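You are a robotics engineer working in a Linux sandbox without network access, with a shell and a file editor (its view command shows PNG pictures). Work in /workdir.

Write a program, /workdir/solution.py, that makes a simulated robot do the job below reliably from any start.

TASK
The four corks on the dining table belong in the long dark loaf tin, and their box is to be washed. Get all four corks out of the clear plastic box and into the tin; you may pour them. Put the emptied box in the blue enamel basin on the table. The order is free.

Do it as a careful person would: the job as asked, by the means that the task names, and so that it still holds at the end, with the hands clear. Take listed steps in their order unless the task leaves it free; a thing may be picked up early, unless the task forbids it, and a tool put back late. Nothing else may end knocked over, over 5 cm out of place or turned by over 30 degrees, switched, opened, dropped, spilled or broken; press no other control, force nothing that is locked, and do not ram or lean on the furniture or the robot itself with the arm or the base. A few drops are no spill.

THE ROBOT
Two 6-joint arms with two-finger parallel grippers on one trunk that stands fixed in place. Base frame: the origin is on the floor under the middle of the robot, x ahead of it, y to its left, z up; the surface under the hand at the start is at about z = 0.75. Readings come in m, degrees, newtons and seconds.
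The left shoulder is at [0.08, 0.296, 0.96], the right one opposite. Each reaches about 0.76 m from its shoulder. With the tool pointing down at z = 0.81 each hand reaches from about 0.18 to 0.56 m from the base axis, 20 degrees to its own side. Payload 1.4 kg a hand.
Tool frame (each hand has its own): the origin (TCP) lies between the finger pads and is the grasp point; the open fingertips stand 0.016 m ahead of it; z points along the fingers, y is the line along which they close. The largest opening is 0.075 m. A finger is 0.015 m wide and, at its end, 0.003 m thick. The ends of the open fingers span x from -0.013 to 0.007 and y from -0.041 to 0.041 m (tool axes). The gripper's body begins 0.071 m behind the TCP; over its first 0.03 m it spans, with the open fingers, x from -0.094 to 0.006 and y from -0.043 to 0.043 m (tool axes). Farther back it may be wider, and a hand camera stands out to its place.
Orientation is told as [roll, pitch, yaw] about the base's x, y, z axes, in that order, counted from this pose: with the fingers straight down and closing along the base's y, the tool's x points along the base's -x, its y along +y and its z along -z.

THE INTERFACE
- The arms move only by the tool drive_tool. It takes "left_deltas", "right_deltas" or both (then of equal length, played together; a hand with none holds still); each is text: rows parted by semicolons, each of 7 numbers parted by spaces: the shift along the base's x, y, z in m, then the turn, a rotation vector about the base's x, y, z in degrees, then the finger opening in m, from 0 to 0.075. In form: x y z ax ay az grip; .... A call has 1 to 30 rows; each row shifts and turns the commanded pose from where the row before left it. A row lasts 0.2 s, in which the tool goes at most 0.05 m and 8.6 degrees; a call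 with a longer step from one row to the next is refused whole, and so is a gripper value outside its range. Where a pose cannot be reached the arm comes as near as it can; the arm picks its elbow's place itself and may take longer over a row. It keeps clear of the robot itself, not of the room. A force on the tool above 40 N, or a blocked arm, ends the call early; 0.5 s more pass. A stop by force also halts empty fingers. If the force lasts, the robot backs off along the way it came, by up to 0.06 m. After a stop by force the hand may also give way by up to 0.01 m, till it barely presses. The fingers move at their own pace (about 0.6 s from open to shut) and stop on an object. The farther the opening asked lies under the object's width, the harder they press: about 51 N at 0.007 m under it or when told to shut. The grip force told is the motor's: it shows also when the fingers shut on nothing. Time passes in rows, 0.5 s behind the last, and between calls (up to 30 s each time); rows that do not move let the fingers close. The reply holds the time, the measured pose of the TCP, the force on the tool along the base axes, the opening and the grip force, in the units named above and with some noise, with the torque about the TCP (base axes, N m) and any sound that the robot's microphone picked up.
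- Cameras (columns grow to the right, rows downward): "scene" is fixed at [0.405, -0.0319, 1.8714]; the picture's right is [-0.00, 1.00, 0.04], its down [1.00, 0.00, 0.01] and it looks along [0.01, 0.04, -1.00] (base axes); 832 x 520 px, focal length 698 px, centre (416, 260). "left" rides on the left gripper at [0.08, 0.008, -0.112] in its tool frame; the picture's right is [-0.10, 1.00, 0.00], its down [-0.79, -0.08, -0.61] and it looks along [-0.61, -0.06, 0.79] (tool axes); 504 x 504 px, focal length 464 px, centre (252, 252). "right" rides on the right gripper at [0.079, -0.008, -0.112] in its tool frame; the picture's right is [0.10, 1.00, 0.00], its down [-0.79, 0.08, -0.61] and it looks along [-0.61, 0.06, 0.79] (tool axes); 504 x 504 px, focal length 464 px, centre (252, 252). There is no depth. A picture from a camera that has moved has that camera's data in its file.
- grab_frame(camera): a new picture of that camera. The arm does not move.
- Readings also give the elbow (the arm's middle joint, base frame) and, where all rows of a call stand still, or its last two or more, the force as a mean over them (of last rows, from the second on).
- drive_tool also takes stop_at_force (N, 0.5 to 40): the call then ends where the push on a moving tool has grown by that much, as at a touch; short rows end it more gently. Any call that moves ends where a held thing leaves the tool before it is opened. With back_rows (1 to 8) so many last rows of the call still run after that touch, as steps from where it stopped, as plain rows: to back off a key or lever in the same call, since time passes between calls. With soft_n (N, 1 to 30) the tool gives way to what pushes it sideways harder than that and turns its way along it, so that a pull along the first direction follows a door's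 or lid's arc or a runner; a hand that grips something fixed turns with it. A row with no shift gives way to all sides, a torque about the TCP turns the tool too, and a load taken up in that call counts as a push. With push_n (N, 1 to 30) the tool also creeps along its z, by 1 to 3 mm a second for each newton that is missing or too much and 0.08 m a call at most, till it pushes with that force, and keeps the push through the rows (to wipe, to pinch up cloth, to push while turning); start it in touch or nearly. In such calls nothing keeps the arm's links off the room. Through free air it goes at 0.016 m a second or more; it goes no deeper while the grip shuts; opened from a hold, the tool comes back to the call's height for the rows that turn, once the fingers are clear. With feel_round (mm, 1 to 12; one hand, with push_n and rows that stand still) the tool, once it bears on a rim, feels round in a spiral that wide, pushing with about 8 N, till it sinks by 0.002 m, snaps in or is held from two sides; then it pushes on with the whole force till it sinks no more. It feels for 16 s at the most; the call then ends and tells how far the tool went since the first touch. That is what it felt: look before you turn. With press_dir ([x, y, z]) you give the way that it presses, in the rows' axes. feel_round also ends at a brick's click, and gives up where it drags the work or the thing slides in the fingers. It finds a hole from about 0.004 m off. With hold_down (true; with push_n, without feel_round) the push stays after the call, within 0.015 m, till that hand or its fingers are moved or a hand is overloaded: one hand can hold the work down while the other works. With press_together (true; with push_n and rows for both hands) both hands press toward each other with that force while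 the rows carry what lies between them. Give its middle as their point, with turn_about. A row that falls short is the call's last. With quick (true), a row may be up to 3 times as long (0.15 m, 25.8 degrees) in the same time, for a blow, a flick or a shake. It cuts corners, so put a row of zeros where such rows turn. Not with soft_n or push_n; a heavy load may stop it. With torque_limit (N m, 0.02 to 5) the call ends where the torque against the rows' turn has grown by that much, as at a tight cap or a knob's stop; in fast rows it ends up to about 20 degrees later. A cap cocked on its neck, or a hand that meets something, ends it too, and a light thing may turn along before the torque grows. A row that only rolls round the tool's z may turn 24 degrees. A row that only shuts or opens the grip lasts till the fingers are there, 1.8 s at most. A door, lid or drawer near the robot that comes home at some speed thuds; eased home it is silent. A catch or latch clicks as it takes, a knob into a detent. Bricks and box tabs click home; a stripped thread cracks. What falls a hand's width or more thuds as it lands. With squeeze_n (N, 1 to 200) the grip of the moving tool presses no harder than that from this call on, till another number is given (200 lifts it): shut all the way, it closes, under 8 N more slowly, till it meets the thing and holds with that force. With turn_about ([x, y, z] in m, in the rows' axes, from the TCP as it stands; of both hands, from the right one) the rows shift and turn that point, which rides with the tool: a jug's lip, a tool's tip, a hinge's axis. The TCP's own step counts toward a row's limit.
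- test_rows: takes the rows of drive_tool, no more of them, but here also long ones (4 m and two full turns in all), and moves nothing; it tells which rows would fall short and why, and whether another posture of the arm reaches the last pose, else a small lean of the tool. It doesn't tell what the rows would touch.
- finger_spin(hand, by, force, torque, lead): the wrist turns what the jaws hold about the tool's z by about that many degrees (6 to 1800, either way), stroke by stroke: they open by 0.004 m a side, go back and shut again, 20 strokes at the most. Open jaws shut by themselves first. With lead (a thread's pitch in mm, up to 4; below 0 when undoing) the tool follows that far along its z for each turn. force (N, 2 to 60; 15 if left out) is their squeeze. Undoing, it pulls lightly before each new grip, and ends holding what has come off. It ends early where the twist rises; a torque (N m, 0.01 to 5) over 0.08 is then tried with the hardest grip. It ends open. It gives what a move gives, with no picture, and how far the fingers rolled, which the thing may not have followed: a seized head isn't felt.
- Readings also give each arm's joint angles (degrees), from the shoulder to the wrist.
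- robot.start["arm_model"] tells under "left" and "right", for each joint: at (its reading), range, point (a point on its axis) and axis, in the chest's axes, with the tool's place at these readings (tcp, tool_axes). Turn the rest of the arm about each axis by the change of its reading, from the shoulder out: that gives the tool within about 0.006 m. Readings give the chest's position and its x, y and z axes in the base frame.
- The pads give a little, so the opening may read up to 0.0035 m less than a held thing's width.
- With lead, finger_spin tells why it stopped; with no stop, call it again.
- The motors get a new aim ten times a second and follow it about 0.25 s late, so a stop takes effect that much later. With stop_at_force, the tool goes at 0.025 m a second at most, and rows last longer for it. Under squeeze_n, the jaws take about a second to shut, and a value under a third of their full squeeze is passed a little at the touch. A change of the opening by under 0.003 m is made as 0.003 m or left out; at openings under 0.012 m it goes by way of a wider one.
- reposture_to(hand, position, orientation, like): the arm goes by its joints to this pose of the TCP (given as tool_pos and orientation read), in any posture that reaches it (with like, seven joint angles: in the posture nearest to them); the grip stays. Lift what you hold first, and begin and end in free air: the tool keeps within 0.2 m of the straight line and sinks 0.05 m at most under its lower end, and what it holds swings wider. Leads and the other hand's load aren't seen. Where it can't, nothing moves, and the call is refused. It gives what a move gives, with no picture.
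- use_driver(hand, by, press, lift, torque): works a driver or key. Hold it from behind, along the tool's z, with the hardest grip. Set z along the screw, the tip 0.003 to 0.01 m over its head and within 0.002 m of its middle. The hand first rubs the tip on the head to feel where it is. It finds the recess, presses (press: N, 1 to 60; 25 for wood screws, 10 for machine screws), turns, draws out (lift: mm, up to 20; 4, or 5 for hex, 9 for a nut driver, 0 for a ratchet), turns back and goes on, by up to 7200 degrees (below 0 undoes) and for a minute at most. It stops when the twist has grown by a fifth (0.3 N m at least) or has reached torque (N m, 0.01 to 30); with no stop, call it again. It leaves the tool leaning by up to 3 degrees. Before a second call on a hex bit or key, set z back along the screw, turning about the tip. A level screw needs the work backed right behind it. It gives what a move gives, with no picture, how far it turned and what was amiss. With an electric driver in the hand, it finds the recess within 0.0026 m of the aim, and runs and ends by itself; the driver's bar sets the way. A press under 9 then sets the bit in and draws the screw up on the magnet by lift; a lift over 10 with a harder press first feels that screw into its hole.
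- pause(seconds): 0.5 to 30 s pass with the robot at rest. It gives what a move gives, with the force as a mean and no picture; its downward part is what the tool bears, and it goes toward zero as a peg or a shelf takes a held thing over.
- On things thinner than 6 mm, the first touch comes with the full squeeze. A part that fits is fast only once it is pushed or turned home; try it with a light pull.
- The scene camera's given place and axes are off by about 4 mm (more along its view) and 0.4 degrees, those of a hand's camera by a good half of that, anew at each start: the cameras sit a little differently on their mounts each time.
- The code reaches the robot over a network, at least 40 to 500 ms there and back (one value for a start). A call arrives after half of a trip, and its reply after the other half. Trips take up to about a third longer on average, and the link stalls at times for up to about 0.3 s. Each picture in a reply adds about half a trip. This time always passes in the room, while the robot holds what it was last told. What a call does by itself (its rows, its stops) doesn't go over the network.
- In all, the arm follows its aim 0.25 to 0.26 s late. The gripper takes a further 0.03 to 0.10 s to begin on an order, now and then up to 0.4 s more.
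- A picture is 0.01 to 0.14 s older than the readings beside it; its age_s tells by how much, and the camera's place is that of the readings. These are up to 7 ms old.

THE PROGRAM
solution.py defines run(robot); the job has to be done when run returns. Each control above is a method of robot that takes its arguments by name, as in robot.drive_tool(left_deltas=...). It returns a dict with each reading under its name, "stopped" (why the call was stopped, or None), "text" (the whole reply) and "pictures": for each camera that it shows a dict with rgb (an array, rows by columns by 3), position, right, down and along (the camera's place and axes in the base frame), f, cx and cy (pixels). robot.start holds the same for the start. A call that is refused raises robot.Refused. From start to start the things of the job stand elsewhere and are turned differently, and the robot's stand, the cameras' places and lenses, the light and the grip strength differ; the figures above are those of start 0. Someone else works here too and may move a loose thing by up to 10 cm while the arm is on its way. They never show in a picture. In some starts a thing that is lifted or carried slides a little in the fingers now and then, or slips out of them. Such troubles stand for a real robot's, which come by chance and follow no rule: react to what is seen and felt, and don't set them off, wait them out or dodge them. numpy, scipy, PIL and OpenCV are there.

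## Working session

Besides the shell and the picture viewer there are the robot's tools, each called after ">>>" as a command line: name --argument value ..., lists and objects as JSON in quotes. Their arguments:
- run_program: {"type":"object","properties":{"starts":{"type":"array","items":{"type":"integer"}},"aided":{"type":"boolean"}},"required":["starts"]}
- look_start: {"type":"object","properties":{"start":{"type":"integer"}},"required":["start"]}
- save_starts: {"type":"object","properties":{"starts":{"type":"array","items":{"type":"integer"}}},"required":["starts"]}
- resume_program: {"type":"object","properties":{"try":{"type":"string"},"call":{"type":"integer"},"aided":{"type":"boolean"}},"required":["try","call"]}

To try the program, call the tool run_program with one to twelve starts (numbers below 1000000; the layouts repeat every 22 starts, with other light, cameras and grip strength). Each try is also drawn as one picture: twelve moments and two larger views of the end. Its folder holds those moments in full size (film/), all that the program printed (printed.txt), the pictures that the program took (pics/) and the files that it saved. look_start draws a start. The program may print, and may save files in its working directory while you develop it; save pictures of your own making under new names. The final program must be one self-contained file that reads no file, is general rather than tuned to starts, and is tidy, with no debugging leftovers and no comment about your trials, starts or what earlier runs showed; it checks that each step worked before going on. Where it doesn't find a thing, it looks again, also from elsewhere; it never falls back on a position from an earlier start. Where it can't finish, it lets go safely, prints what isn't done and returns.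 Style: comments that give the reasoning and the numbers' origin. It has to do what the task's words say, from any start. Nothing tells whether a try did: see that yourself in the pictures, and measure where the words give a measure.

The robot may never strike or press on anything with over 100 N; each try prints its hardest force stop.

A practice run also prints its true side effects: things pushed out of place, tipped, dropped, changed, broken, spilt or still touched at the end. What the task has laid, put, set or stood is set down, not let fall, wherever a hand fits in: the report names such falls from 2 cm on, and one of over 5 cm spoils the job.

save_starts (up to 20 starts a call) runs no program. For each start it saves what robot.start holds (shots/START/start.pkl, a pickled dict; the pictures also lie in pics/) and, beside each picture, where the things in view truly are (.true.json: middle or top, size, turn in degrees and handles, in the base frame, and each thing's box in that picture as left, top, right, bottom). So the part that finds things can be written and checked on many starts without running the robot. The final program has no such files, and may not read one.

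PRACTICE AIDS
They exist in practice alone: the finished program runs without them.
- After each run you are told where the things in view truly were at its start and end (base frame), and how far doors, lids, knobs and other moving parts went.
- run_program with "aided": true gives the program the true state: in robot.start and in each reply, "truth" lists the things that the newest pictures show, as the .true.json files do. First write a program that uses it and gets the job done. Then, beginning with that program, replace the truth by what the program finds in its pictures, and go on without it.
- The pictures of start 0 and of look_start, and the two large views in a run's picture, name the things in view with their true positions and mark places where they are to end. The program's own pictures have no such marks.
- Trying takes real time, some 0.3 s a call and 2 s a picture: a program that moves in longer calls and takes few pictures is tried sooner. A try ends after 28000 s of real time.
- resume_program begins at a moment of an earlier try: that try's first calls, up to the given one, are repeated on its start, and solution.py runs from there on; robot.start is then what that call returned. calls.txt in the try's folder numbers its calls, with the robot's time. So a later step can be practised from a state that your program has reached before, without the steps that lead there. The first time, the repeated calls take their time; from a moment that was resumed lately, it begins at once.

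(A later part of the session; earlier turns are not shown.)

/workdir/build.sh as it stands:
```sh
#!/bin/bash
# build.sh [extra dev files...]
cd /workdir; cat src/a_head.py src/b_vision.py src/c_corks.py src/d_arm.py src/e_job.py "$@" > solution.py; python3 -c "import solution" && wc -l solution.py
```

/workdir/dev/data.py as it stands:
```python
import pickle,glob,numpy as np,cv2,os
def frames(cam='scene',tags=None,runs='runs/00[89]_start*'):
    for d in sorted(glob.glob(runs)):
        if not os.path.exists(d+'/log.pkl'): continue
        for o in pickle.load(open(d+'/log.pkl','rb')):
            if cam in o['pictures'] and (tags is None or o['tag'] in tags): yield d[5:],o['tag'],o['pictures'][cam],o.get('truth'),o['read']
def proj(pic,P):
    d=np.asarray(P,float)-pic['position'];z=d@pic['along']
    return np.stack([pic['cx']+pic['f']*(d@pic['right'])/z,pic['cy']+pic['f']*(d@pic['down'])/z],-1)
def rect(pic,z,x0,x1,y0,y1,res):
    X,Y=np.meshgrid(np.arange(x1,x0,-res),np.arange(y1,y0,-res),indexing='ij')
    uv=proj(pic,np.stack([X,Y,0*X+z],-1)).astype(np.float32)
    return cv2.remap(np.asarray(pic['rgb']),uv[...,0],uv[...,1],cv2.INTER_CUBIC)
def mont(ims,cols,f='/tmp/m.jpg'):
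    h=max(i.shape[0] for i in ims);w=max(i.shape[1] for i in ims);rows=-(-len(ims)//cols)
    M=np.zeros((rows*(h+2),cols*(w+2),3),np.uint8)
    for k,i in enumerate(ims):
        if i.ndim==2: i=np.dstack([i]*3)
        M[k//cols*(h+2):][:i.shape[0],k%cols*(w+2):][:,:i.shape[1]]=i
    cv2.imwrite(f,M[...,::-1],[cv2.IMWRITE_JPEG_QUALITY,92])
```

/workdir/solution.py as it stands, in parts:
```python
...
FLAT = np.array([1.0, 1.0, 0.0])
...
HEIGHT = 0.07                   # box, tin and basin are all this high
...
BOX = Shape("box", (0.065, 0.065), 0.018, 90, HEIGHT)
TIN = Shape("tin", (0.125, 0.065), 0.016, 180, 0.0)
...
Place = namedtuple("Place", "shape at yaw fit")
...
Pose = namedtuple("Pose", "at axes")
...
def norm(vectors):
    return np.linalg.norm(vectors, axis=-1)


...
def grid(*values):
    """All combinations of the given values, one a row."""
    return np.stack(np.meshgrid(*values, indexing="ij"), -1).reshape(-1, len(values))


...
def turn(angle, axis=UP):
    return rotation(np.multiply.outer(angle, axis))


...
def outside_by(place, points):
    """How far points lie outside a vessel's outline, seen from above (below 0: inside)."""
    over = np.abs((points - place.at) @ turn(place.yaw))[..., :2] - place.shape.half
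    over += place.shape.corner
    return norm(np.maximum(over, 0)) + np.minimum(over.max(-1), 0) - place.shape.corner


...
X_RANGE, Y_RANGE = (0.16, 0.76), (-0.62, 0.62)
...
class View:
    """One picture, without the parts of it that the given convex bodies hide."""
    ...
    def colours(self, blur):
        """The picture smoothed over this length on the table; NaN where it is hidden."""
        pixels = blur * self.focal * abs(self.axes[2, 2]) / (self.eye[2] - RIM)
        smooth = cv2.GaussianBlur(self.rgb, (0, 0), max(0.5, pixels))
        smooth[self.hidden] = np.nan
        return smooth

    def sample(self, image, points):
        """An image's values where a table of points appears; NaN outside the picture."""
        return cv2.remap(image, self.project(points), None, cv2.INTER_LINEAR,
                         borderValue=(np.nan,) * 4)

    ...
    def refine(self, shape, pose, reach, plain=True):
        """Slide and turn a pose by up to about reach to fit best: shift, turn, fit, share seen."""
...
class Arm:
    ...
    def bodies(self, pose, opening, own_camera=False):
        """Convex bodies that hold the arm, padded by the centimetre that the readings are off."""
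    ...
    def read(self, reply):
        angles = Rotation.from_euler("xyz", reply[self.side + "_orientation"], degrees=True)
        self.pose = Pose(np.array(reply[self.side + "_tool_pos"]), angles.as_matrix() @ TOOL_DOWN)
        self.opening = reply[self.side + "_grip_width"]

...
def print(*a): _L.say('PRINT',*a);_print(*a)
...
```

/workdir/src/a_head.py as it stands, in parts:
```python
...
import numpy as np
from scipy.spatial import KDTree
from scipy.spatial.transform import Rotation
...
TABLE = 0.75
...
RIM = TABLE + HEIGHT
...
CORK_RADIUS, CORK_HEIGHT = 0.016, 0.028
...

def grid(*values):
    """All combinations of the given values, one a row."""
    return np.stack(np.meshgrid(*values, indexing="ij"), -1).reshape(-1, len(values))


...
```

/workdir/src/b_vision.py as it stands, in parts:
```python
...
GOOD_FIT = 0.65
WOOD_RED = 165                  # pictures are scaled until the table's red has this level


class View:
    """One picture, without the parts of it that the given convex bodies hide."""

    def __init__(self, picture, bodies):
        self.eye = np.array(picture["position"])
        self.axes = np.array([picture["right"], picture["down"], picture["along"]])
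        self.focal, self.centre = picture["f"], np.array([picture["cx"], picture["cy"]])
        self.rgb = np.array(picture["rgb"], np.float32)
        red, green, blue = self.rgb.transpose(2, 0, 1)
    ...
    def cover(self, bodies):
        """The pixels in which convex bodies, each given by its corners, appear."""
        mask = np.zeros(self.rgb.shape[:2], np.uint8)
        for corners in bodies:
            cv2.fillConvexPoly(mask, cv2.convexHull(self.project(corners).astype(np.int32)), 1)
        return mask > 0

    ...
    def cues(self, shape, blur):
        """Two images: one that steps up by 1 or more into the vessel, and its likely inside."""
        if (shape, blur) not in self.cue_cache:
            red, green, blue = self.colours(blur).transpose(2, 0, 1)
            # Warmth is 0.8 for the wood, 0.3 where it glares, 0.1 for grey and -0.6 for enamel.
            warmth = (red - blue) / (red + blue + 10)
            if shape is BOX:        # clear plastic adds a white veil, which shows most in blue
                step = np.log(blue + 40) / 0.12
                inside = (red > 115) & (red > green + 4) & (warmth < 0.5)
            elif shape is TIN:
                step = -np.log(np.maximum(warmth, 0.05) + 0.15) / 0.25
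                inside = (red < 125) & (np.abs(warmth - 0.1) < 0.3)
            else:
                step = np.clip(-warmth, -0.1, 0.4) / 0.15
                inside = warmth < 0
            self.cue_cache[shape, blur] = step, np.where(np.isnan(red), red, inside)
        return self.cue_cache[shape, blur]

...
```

View /tmp/m.jpg

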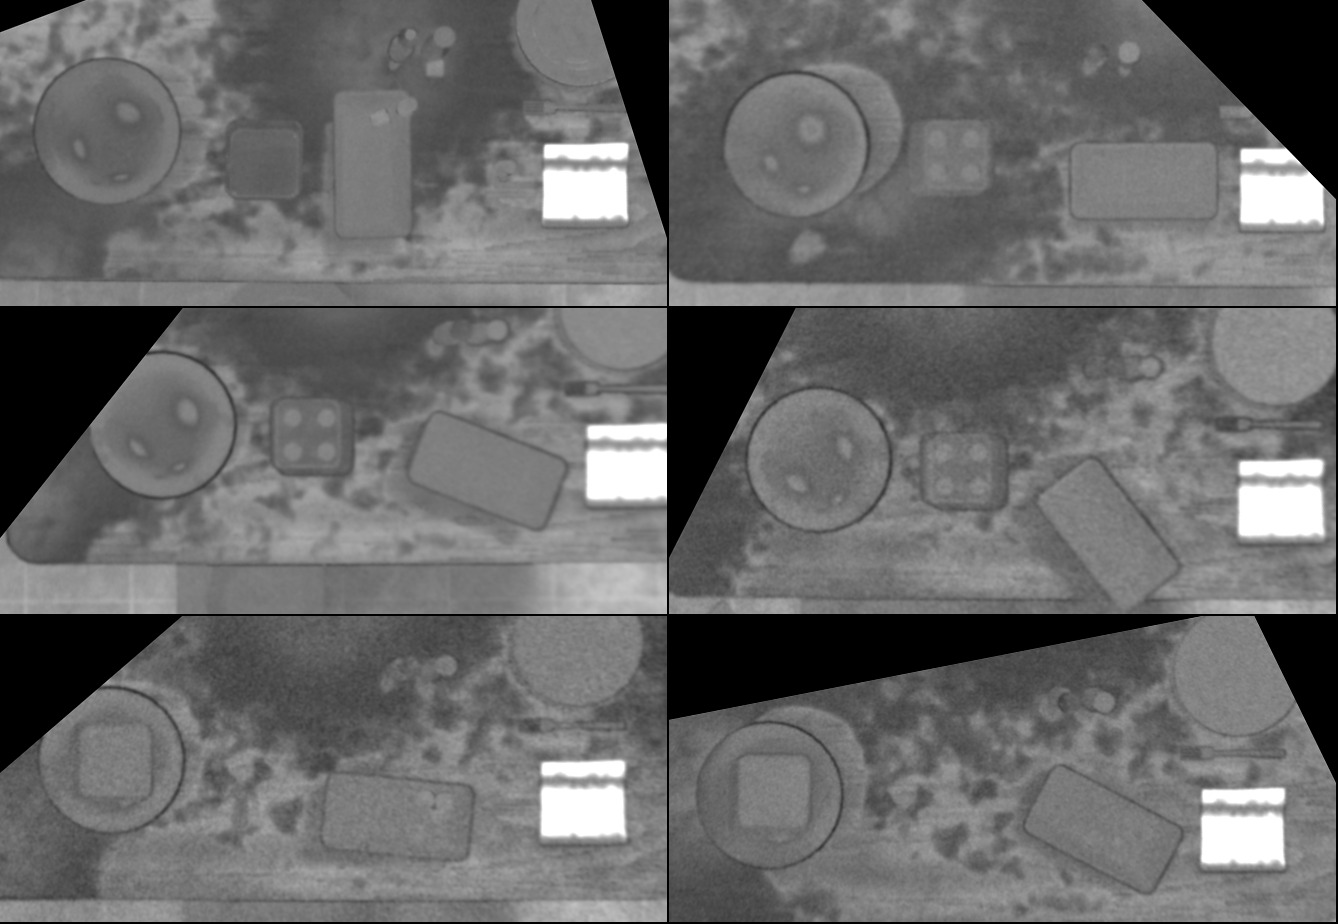

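```bash
cd /workdir && ./build.sh && cat > dev/c4.py <<'E'
import sys;sys.path.insert(0,'dev');sys.path.insert(0,'.')
from data import *
from solution import *
import collections
def area(v,place,mode,th):
    steps=np.arange(-0.14,0.14,0.002)
    pts=(place.at+grid(steps,steps,[0.02-HEIGHT])).reshape(len(steps),-1,3)
    thr=pts+(v.eye-pts)*(HEIGHT-0.02)/(v.eye[2]-pts[...,2:])
    ins=np.maximum(outside_by(place,pts),outside_by(place,thr))<-0.008
    r,g,b=v.sample(v.colours(0.001),pts)[ins].T
    f=[r-b,(r-b)/(r+b+10)*300,(r-b)/(r+b+150)*450][mode]
    return (f>np.nanmedian(f)+th).sum()*4
R=collections.defaultdict(list)
for n,tag,pic,tr,rd in frames('scene',('survey','empty','end'),'runs/0[01][089]_start*'):
    v=View(pic,[]);T={t['name']:t for t in tr}
    if 'food box' not in T or 'loaf tin' not in T: continue
    for sh,nm in((BOX,'food box'),(TIN,'loaf tin')):
        c=np.array(T[nm]['centre'])+[0,0,.035];y=T[nm]['yaw']
        s,tw,fit,_=v.refine(sh,Pose(c,turn(y)),0.024,plain=False)
        if fit<.75: continue
        pt=Place(sh,c,y,1);k=sum(outside_by(pt,np.array(t['centre']))<0 for t in tr if t['name']=='cork')
        p=Place(sh,c+s,y+tw,fit)
        R[sh.name,int(k)].append([area(v,p,m,th) for m in range(3) for th in(20,30,40)])
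for k in sorted(R):
    a=np.array(R[k]);print(k,len(a));print('  min',a.min(0),'\n  med',np.median(a,0).astype(int),'\n  max',a.max(0))
E
python3 dev/c4.py
```

```text
786 solution.py
('box', 0) 60
  min [0 0 0 0 0 0 0 0 0] 
  med [0 0 0 0 0 0 0 0 0] 
  max [0 0 0 8 0 0 8 0 0]
('box', 4) 30
  min [3044 2452   68 2608  440    0 2852 1628    0] 
  med [3330 2846 2248 2998 2034   14 3178 2480  272] 
  max [3460 3092 2676 3376 2744 1884 3436 2908 2344]
('tin', 0) 30
  min [0 0 0 0 0 0 0 0 0] 
  med [  0   0   0 328 120  26   0   0   0] 
  max [  0   0   0 716 320 188   0   0   0]
('tin', 2) 2
  min [ 940  836  780 2464 1860 1468 1120 1068 1000] 
  med [ 942  838  780 2534 1926 1498 1122 1068 1000] 
  max [ 944  840  780 2604 1992 1528 1124 1068 1000]
('tin', 4) 58
  min [3340 2944 2648 4592 4300 3860 3932 3620 3316] 
  med [3838 3448 3080 5508 4986 4542 4392 4068 3860] 
  max [4608 4148 3744 6612 5760 5356 5352 4960 4620]
```

```bash
cd /workdir && cat > dev/c5.py <<'E'
import sys;sys.path.insert(0,'dev');sys.path.insert(0,'.')
from data import *
from solution import *
def score(v,z):
    xs,ys=np.arange(*X_RANGE,0.002),np.arange(*Y_RANGE,0.002)
    pts=grid(xs,ys,[z]).reshape(len(xs),len(ys),3)
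    top=v.sample(v.colours(0.0012),pts)
    r,g,b=top.transpose(2,0,1)
    w=(r-b)/(r+b+10)
    tan=((w>0.24)&(w<0.6)&(g-b>0.47*(r-b))&(g<0.87*r)&(r>90)).astype(np.float32)
    sharp=np.tanh((cv2.morphologyEx(np.nan_to_num(top),cv2.MORPH_GRADIENT,np.ones((3,3))).max(-1)/25)**2)
    steps=np.arange(-12,13)*0.002;d=np.hypot(*np.meshgrid(steps,steps))
    ring=(abs(d-0.016)<0.0015).astype(np.float32);disc=(d<0.012).astype(np.float32)
    s=cv2.filter2D(cv2.dilate(sharp,np.ones((3,3))),-1,ring/ring.sum())*cv2.filter2D(tan,-1,disc/disc.sum())
    return pts,s,top
POS=[];NEG=[]
for n,tag,pic,tr,rd in frames('scene',('survey','empty','end'),'runs/0[01][089]_start*'):
    v=View(pic,[]);pts,s,top=score(v,0.77)
    m=np.ones(s.shape,bool)
    for t in tr:
        if t['name']=='cork':
            c=np.array(t['centre']);c=c+(v.eye-c)*(0.77-c[2])/(v.eye[2]-c[2]);near=norm((pts-c)*FLAT)<0.022;POS.append(s[near].max());m&=norm((pts-c)*FLAT)>0.035
            if n=='010_start106' and len(POS)%4<9 and c[1]<-.1: print(n,c.round(3),s[near].max().round(2))
    i=np.unravel_index((s*m).argmax(),s.shape);NEG.append((s[i],n,tag,pts[i],rect(pic,0.77,pts[i][0]-.05,pts[i][0]+.05,pts[i][1]-.05,pts[i][1]+.05,0.001)))
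print(np.percentile(POS,[0,1,5,25,50]).round(2));NEG.sort(key=lambda x:-x[0]);print([round(float(x[0]),2) for x in NEG[:36]])
mont([x[4] for x in NEG[:36]],12)
E
python3 dev/c5.py
```

```text
010_start106 [ 0.525 -0.122  0.77 ] 1.0
010_start106 [ 0.547 -0.173  0.77 ] 0.93
010_start106 [ 0.438 -0.348  0.77 ] 1.0
010_start106 [ 0.613 -0.219  0.77 ] 0.99
010_start106 [ 0.525 -0.122  0.77 ] 1.0
010_start106 [ 0.547 -0.173  0.77 ] 0.92
010_start106 [ 0.438 -0.348  0.77 ] 0.99
010_start106 [ 0.613 -0.219  0.77 ] 0.99
[0.   0.   0.01 0.93 1.  ]
[1.0, 1.0, 1.0, 1.0, 0.97, 0.97, 0.96, 0.95, 0.95, 0.94, 0.94, 0.94, 0.94, 0.94, 0.94, 0.89, 0.88, 0.88, 0.88, 0.85, 0.85, 0.84, 0.83, 0.83, 0.83, 0.8, 0.8, 0.8, 0.8, 0.79, 0.79, 0.78, 0.78, 0.78, 0.78, 0.78]
```

View /tmp/m.jpg

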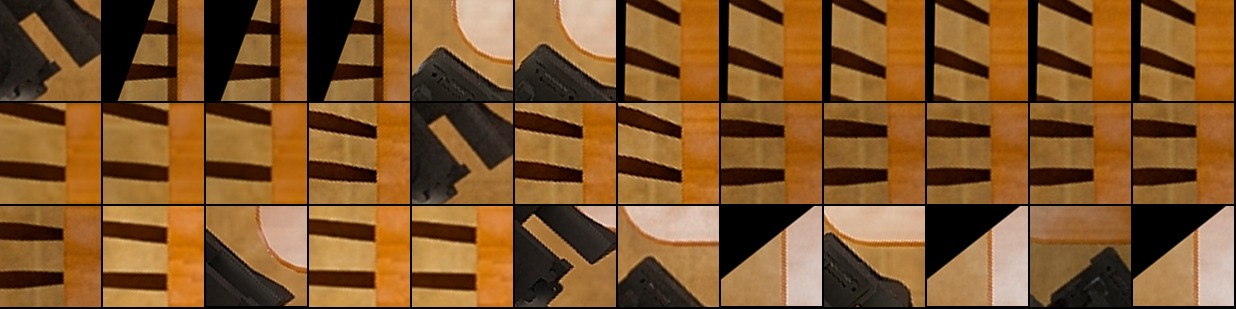

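```bash
cd /workdir && cat > dev/c6.py <<'E'
import sys;sys.path.insert(0,'dev');sys.path.insert(0,'.')
from data import *
from solution import *
P=[]
for n,tag,pic,tr,rd in frames('scene',('survey','end'),'runs/00[89]_start*'):
    v=View(pic,[]);T={t['name']:t for t in tr}
    c=np.array(T['loaf tin']['centre'])+[0,0,.035];s,tw,fit,_=v.refine(TIN,Pose(c,turn(T['loaf tin']['yaw'])),0.024)
    im=v.colours(0.002)
    for t in tr:
        if t['name']=='cork':
            r,g,b=v.sample(im,(np.array(t['centre'])+s+[0,0,.012])[None,None])[0,0];P.append((tag=='end',r,g,b,(r-b)/(r+b+10),(g-b)/(r-b),g/r))
P=np.array(P);np.set_printoptions(precision=2,suppress=True)
for e in(0,1): print(np.percentile(P[P[:,0]==e,1:],[0,5,50,95,100],axis=0))
E
python3 dev/c6.py
```

```text
[[195.83 154.23 110.83   0.2    0.47   0.77]
 [198.23 158.58 112.49   0.21   0.48   0.77]
 [210.33 167.79 125.85   0.25   0.51   0.8 ]
 [230.86 184.7  138.18   0.28   0.54   0.83]
 [242.45 194.2  139.25   0.3    0.55   0.83]]
[[114.92  74.8   29.24   0.23   0.49   0.65]
 [169.75 123.03  67.25   0.25   0.5    0.71]
 [194.72 150.31  98.71   0.32   0.53   0.77]
 [214.57 170.42 120.34   0.43   0.55   0.8 ]
 [226.62 176.65 128.81   0.56   0.57   0.82]]
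```

```bash
cd /workdir && cp -r src src_v2 && cat > src/c_corks.py <<'E'

    def from_above(self, level):
        """A table of points a CELL apart at this level, their colours, and how sharply these
        change: grain, glare and shadows stay under 1, the outlines of things go well over it."""
        xs, ys = np.arange(*X_RANGE, CELL), np.arange(*Y_RANGE, CELL)
        points = grid(xs, ys, [level]).reshape(len(xs), len(ys), 3)
        colours = self.sample(self.colours(0.0012), points)
        change = np.hypot(*np.gradient(colours, axis=(0, 1))).max(-1)
        return points, colours, np.nan_to_num(change) / SHARP

    def along_sight(self, points, level):
        """Where the lines of sight to these points cross a level."""
        return points + (self.eye - points) * (level - points[..., 2:]) / (self.eye - points)[..., 2:]

    def corks_in(self, place):
        """How many corks show in a vessel, by the area of each patch warmer than its floor."""
        points, colours, _ = self.from_above(place.at[2] - HEIGHT + 0.7 * CORK_HEIGHT)
        inside = np.maximum(outside_by(place, points),
                            outside_by(place, self.along_sight(points, place.at[2]))) < -0.008
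        chroma = colours[..., 0] - colours[..., 2]
        inside &= np.isfinite(chroma)
        if not inside.any():
            return 0
        # Corks are 35 to 90 levels warmer than either floor, which itself varies by under 20.
        warm = inside & (chroma > np.median(chroma[inside]) + 24)
        areas = np.bincount(ndimage.label(warm)[0][warm]) * CELL ** 2
        return int(np.floor(areas / CORK_AREA + 0.65).sum())

    def cork_like(self, least):
        """The spots that are tan with a sharp outline of a cork's size, scoring least or more
        out of 1. They are given at the height of a cork on the table, the best first."""
        points, colours, sharp = self.from_above(TABLE + CORK_HEIGHT / 2)
        red, green, blue = colours.transpose(2, 0, 1)
        # Cork runs from a warmth of 0.2 in the light to 0.55 in the shade.
        tan = ((np.abs(warmth_of(colours) - 0.39) < 0.22) & (red > 90)
               & (green - blue > 0.45 * (red - blue)) & (green < 0.87 * red))
        radii = CELL * np.hypot(*np.mgrid[-12:13, -12:13])
        ring, disc = np.abs(radii - CORK_RADIUS) < 0.0015, radii < 0.75 * CORK_RADIUS
        outlines = ndimage.maximum_filter(np.tanh(sharp ** 2), 3)
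        score = (cv2.filter2D(outlines, -1, ring / ring.sum())
                 * cv2.filter2D(tan.astype(np.float32), -1, disc / disc.sum()))
        spots = []
        while score.max() >= least:
            near = norm(points - points.reshape(-1, 3)[score.argmax()]) < 1.5 * CORK_RADIUS
            peak = near & (score >= 0.9 * score.max())
            spots.append(points[peak].mean(0))
            score[near] = 0
        return np.reshape(spots, (-1, 3))

    def bare_round(self, spots, ignored=()):
        """How far the table is bare round each spot: the distance to the nearest outline, be it a
        thing's or the table's own, that is not one of the ignored bodies."""
        points, _, sharp = self.from_above(TABLE)
        excused = self.sample(self.cover(ignored).astype(np.float32), points) > 0
        return distances(spots, points[(sharp > 1) & ~excused])
E
python3 - <<'E'
import re
def sub(f,a,b):
    s=open(f).read();assert s.count(a)==1,(f,a,s.count(a));open(f,'w').write(s.replace(a,b))
h='src/a_head.py'
sub(h,'from scipy.spatial import KDTree','from scipy import ndimage\nfrom scipy.spatial import KDTree')
sub(h,'''def grid(*values):''','''def distances(points, others):
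    """From each point to the nearest of the others, seen from above; inf if there are none."""
    return KDTree(others[:, :2]).query(points[..., :2])[0]


def grid(*values):''')
v='src/b_vision.py'
sub(v,'''has this level

''','''has this level
CELL = 0.002                    # a little over one pixel of the scene camera
SHARP = 13                      # levels from cell to cell; the table's grain and glare reach 10
CORK_AREA = 0.00095             # what a cork covers, top and side, in the scene camera's view


def warmth_of(colours):
    """0.8 for the wood, 0.3 where it glares, 0.1 for grey and -0.6 for the blue enamel."""
    return (colours[..., 0] - colours[..., 2]) / (colours[..., 0] + colours[..., 2] + 10)

''')
sub(v,'''            red, green, blue = self.colours(blur).transpose(2, 0, 1)
            # Warmth is 0.8 for the wood, 0.3 where it glares, 0.1 for grey and -0.6 for enamel.
            warmth = (red - blue) / (red + blue + 10)
''','''            colours = self.colours(blur)
            (red, green, blue), warmth = colours.transpose(2, 0, 1), warmth_of(colours)
''')
E
./build.sh && cat > dev/c7.py <<'E'
import sys;sys.path.insert(0,'dev');sys.path.insert(0,'.')
from data import *
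from solution import *
import solution,collections,time
R=collections.defaultdict(list);first={};G=[];FP=[]
for n,tag,pic,tr,rd in frames('scene',('survey','empty','end'),'runs/0[01][089]_start*'):
    v=View(pic,[]);T={t['name']:t for t in tr}
    if 'food box' not in T or 'loaf tin' not in T: continue
    PL=[]
    for sh,nm in((BOX,'food box'),(TIN,'loaf tin')):
        c=np.array(T[nm]['centre'])+[0,0,.035];y=T[nm]['yaw']
        s,tw,fit,_=v.refine(sh,Pose(c,turn(y)),0.024,plain=False)
        pt=Place(sh,c,y,1);k=sum(outside_by(pt,np.array(t['centre']))<0 for t in tr if t['name']=='cork')
        p=Place(sh,c+s,y+tw,fit);PL.append(p)
        if fit>.75: R[sh.name,int(k)].append(v.corks_in(p))
    pts,col,sh=v.from_above(TABLE);b=PL[0].at
    m=(abs(pts[...,0]-b[0])<.16)&(abs(pts[...,1]-b[1])<.2)&(np.min([outside_by(p,pts) for p in PL],0)>0.035)&(pts[...,1]<b[1]+0.08)&(pts[...,0]<b[0]+.12)
    G.append(sh[m].max()*SHARP)
    if n not in first: first[n]=v.cork_like(0.4);first[n]=first[n][outside_by(PL[0],first[n])>0]
    else:
        c=v.cork_like(0.6);c=c[(distances(c,first[n])>0.025)&(np.min([outside_by(p,v.along_sight(c,RIM)) for p in PL],0)>-0.012)]
        if len(c): FP.append((n,tag,c.round(3).tolist()))
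for k in sorted(R): print(k,collections.Counter(R[k]))
print(np.percentile(G,[5,50,75,90,100]).round(1));print(*FP,sep='\n')
E
python3 dev/c7.py
```

```text
832 solution.py
('box', 0) Counter({0: 60})
('box', 4) Counter({4: 30})
('tin', 0) Counter({0: 30})
('tin', 2) Counter({1: 2})
('tin', 4) Counter({4: 56, 5: 2})
[ 9.5 12.8 63.  72.7 86. ]
('009_start105', 'end', [[0.186, 0.548, 0.764]])
('009_start106', 'end', [[0.258, 0.612, 0.764], [0.243, 0.588, 0.764]])
('010_start106', 'survey', [[0.627, -0.232, 0.764], [0.451, -0.367, 0.764], [0.559, -0.181, 0.764]])
('010_start106', 'survey', [[0.627, -0.231, 0.764], [0.451, -0.367, 0.764], [0.558, -0.181, 0.764]])
```

```bash
cd /workdir && cat > dev/c8.py <<'E'
import sys;sys.path.insert(0,'dev');sys.path.insert(0,'.')
from data import *
from solution import *
ims=[]
F=[f for f in frames('scene',('survey',),'runs/00[89]_start*')]
for n,tag,pic,tr,rd in F[::2]:
    v=View(pic,[]);pts,col,sh=v.from_above(TABLE);g=sh*SHARP
    im=(np.nan_to_num(col)*0.4).astype(np.uint8);im[g>10]=(0,0,255);im[g>13]=(0,255,0);im[g>17]=(255,255,255)
    ims.append(im[::-1,::-1][:,100:540])
mont(ims,3)
E
python3 dev/c8.py
```

```text
(no output)
```

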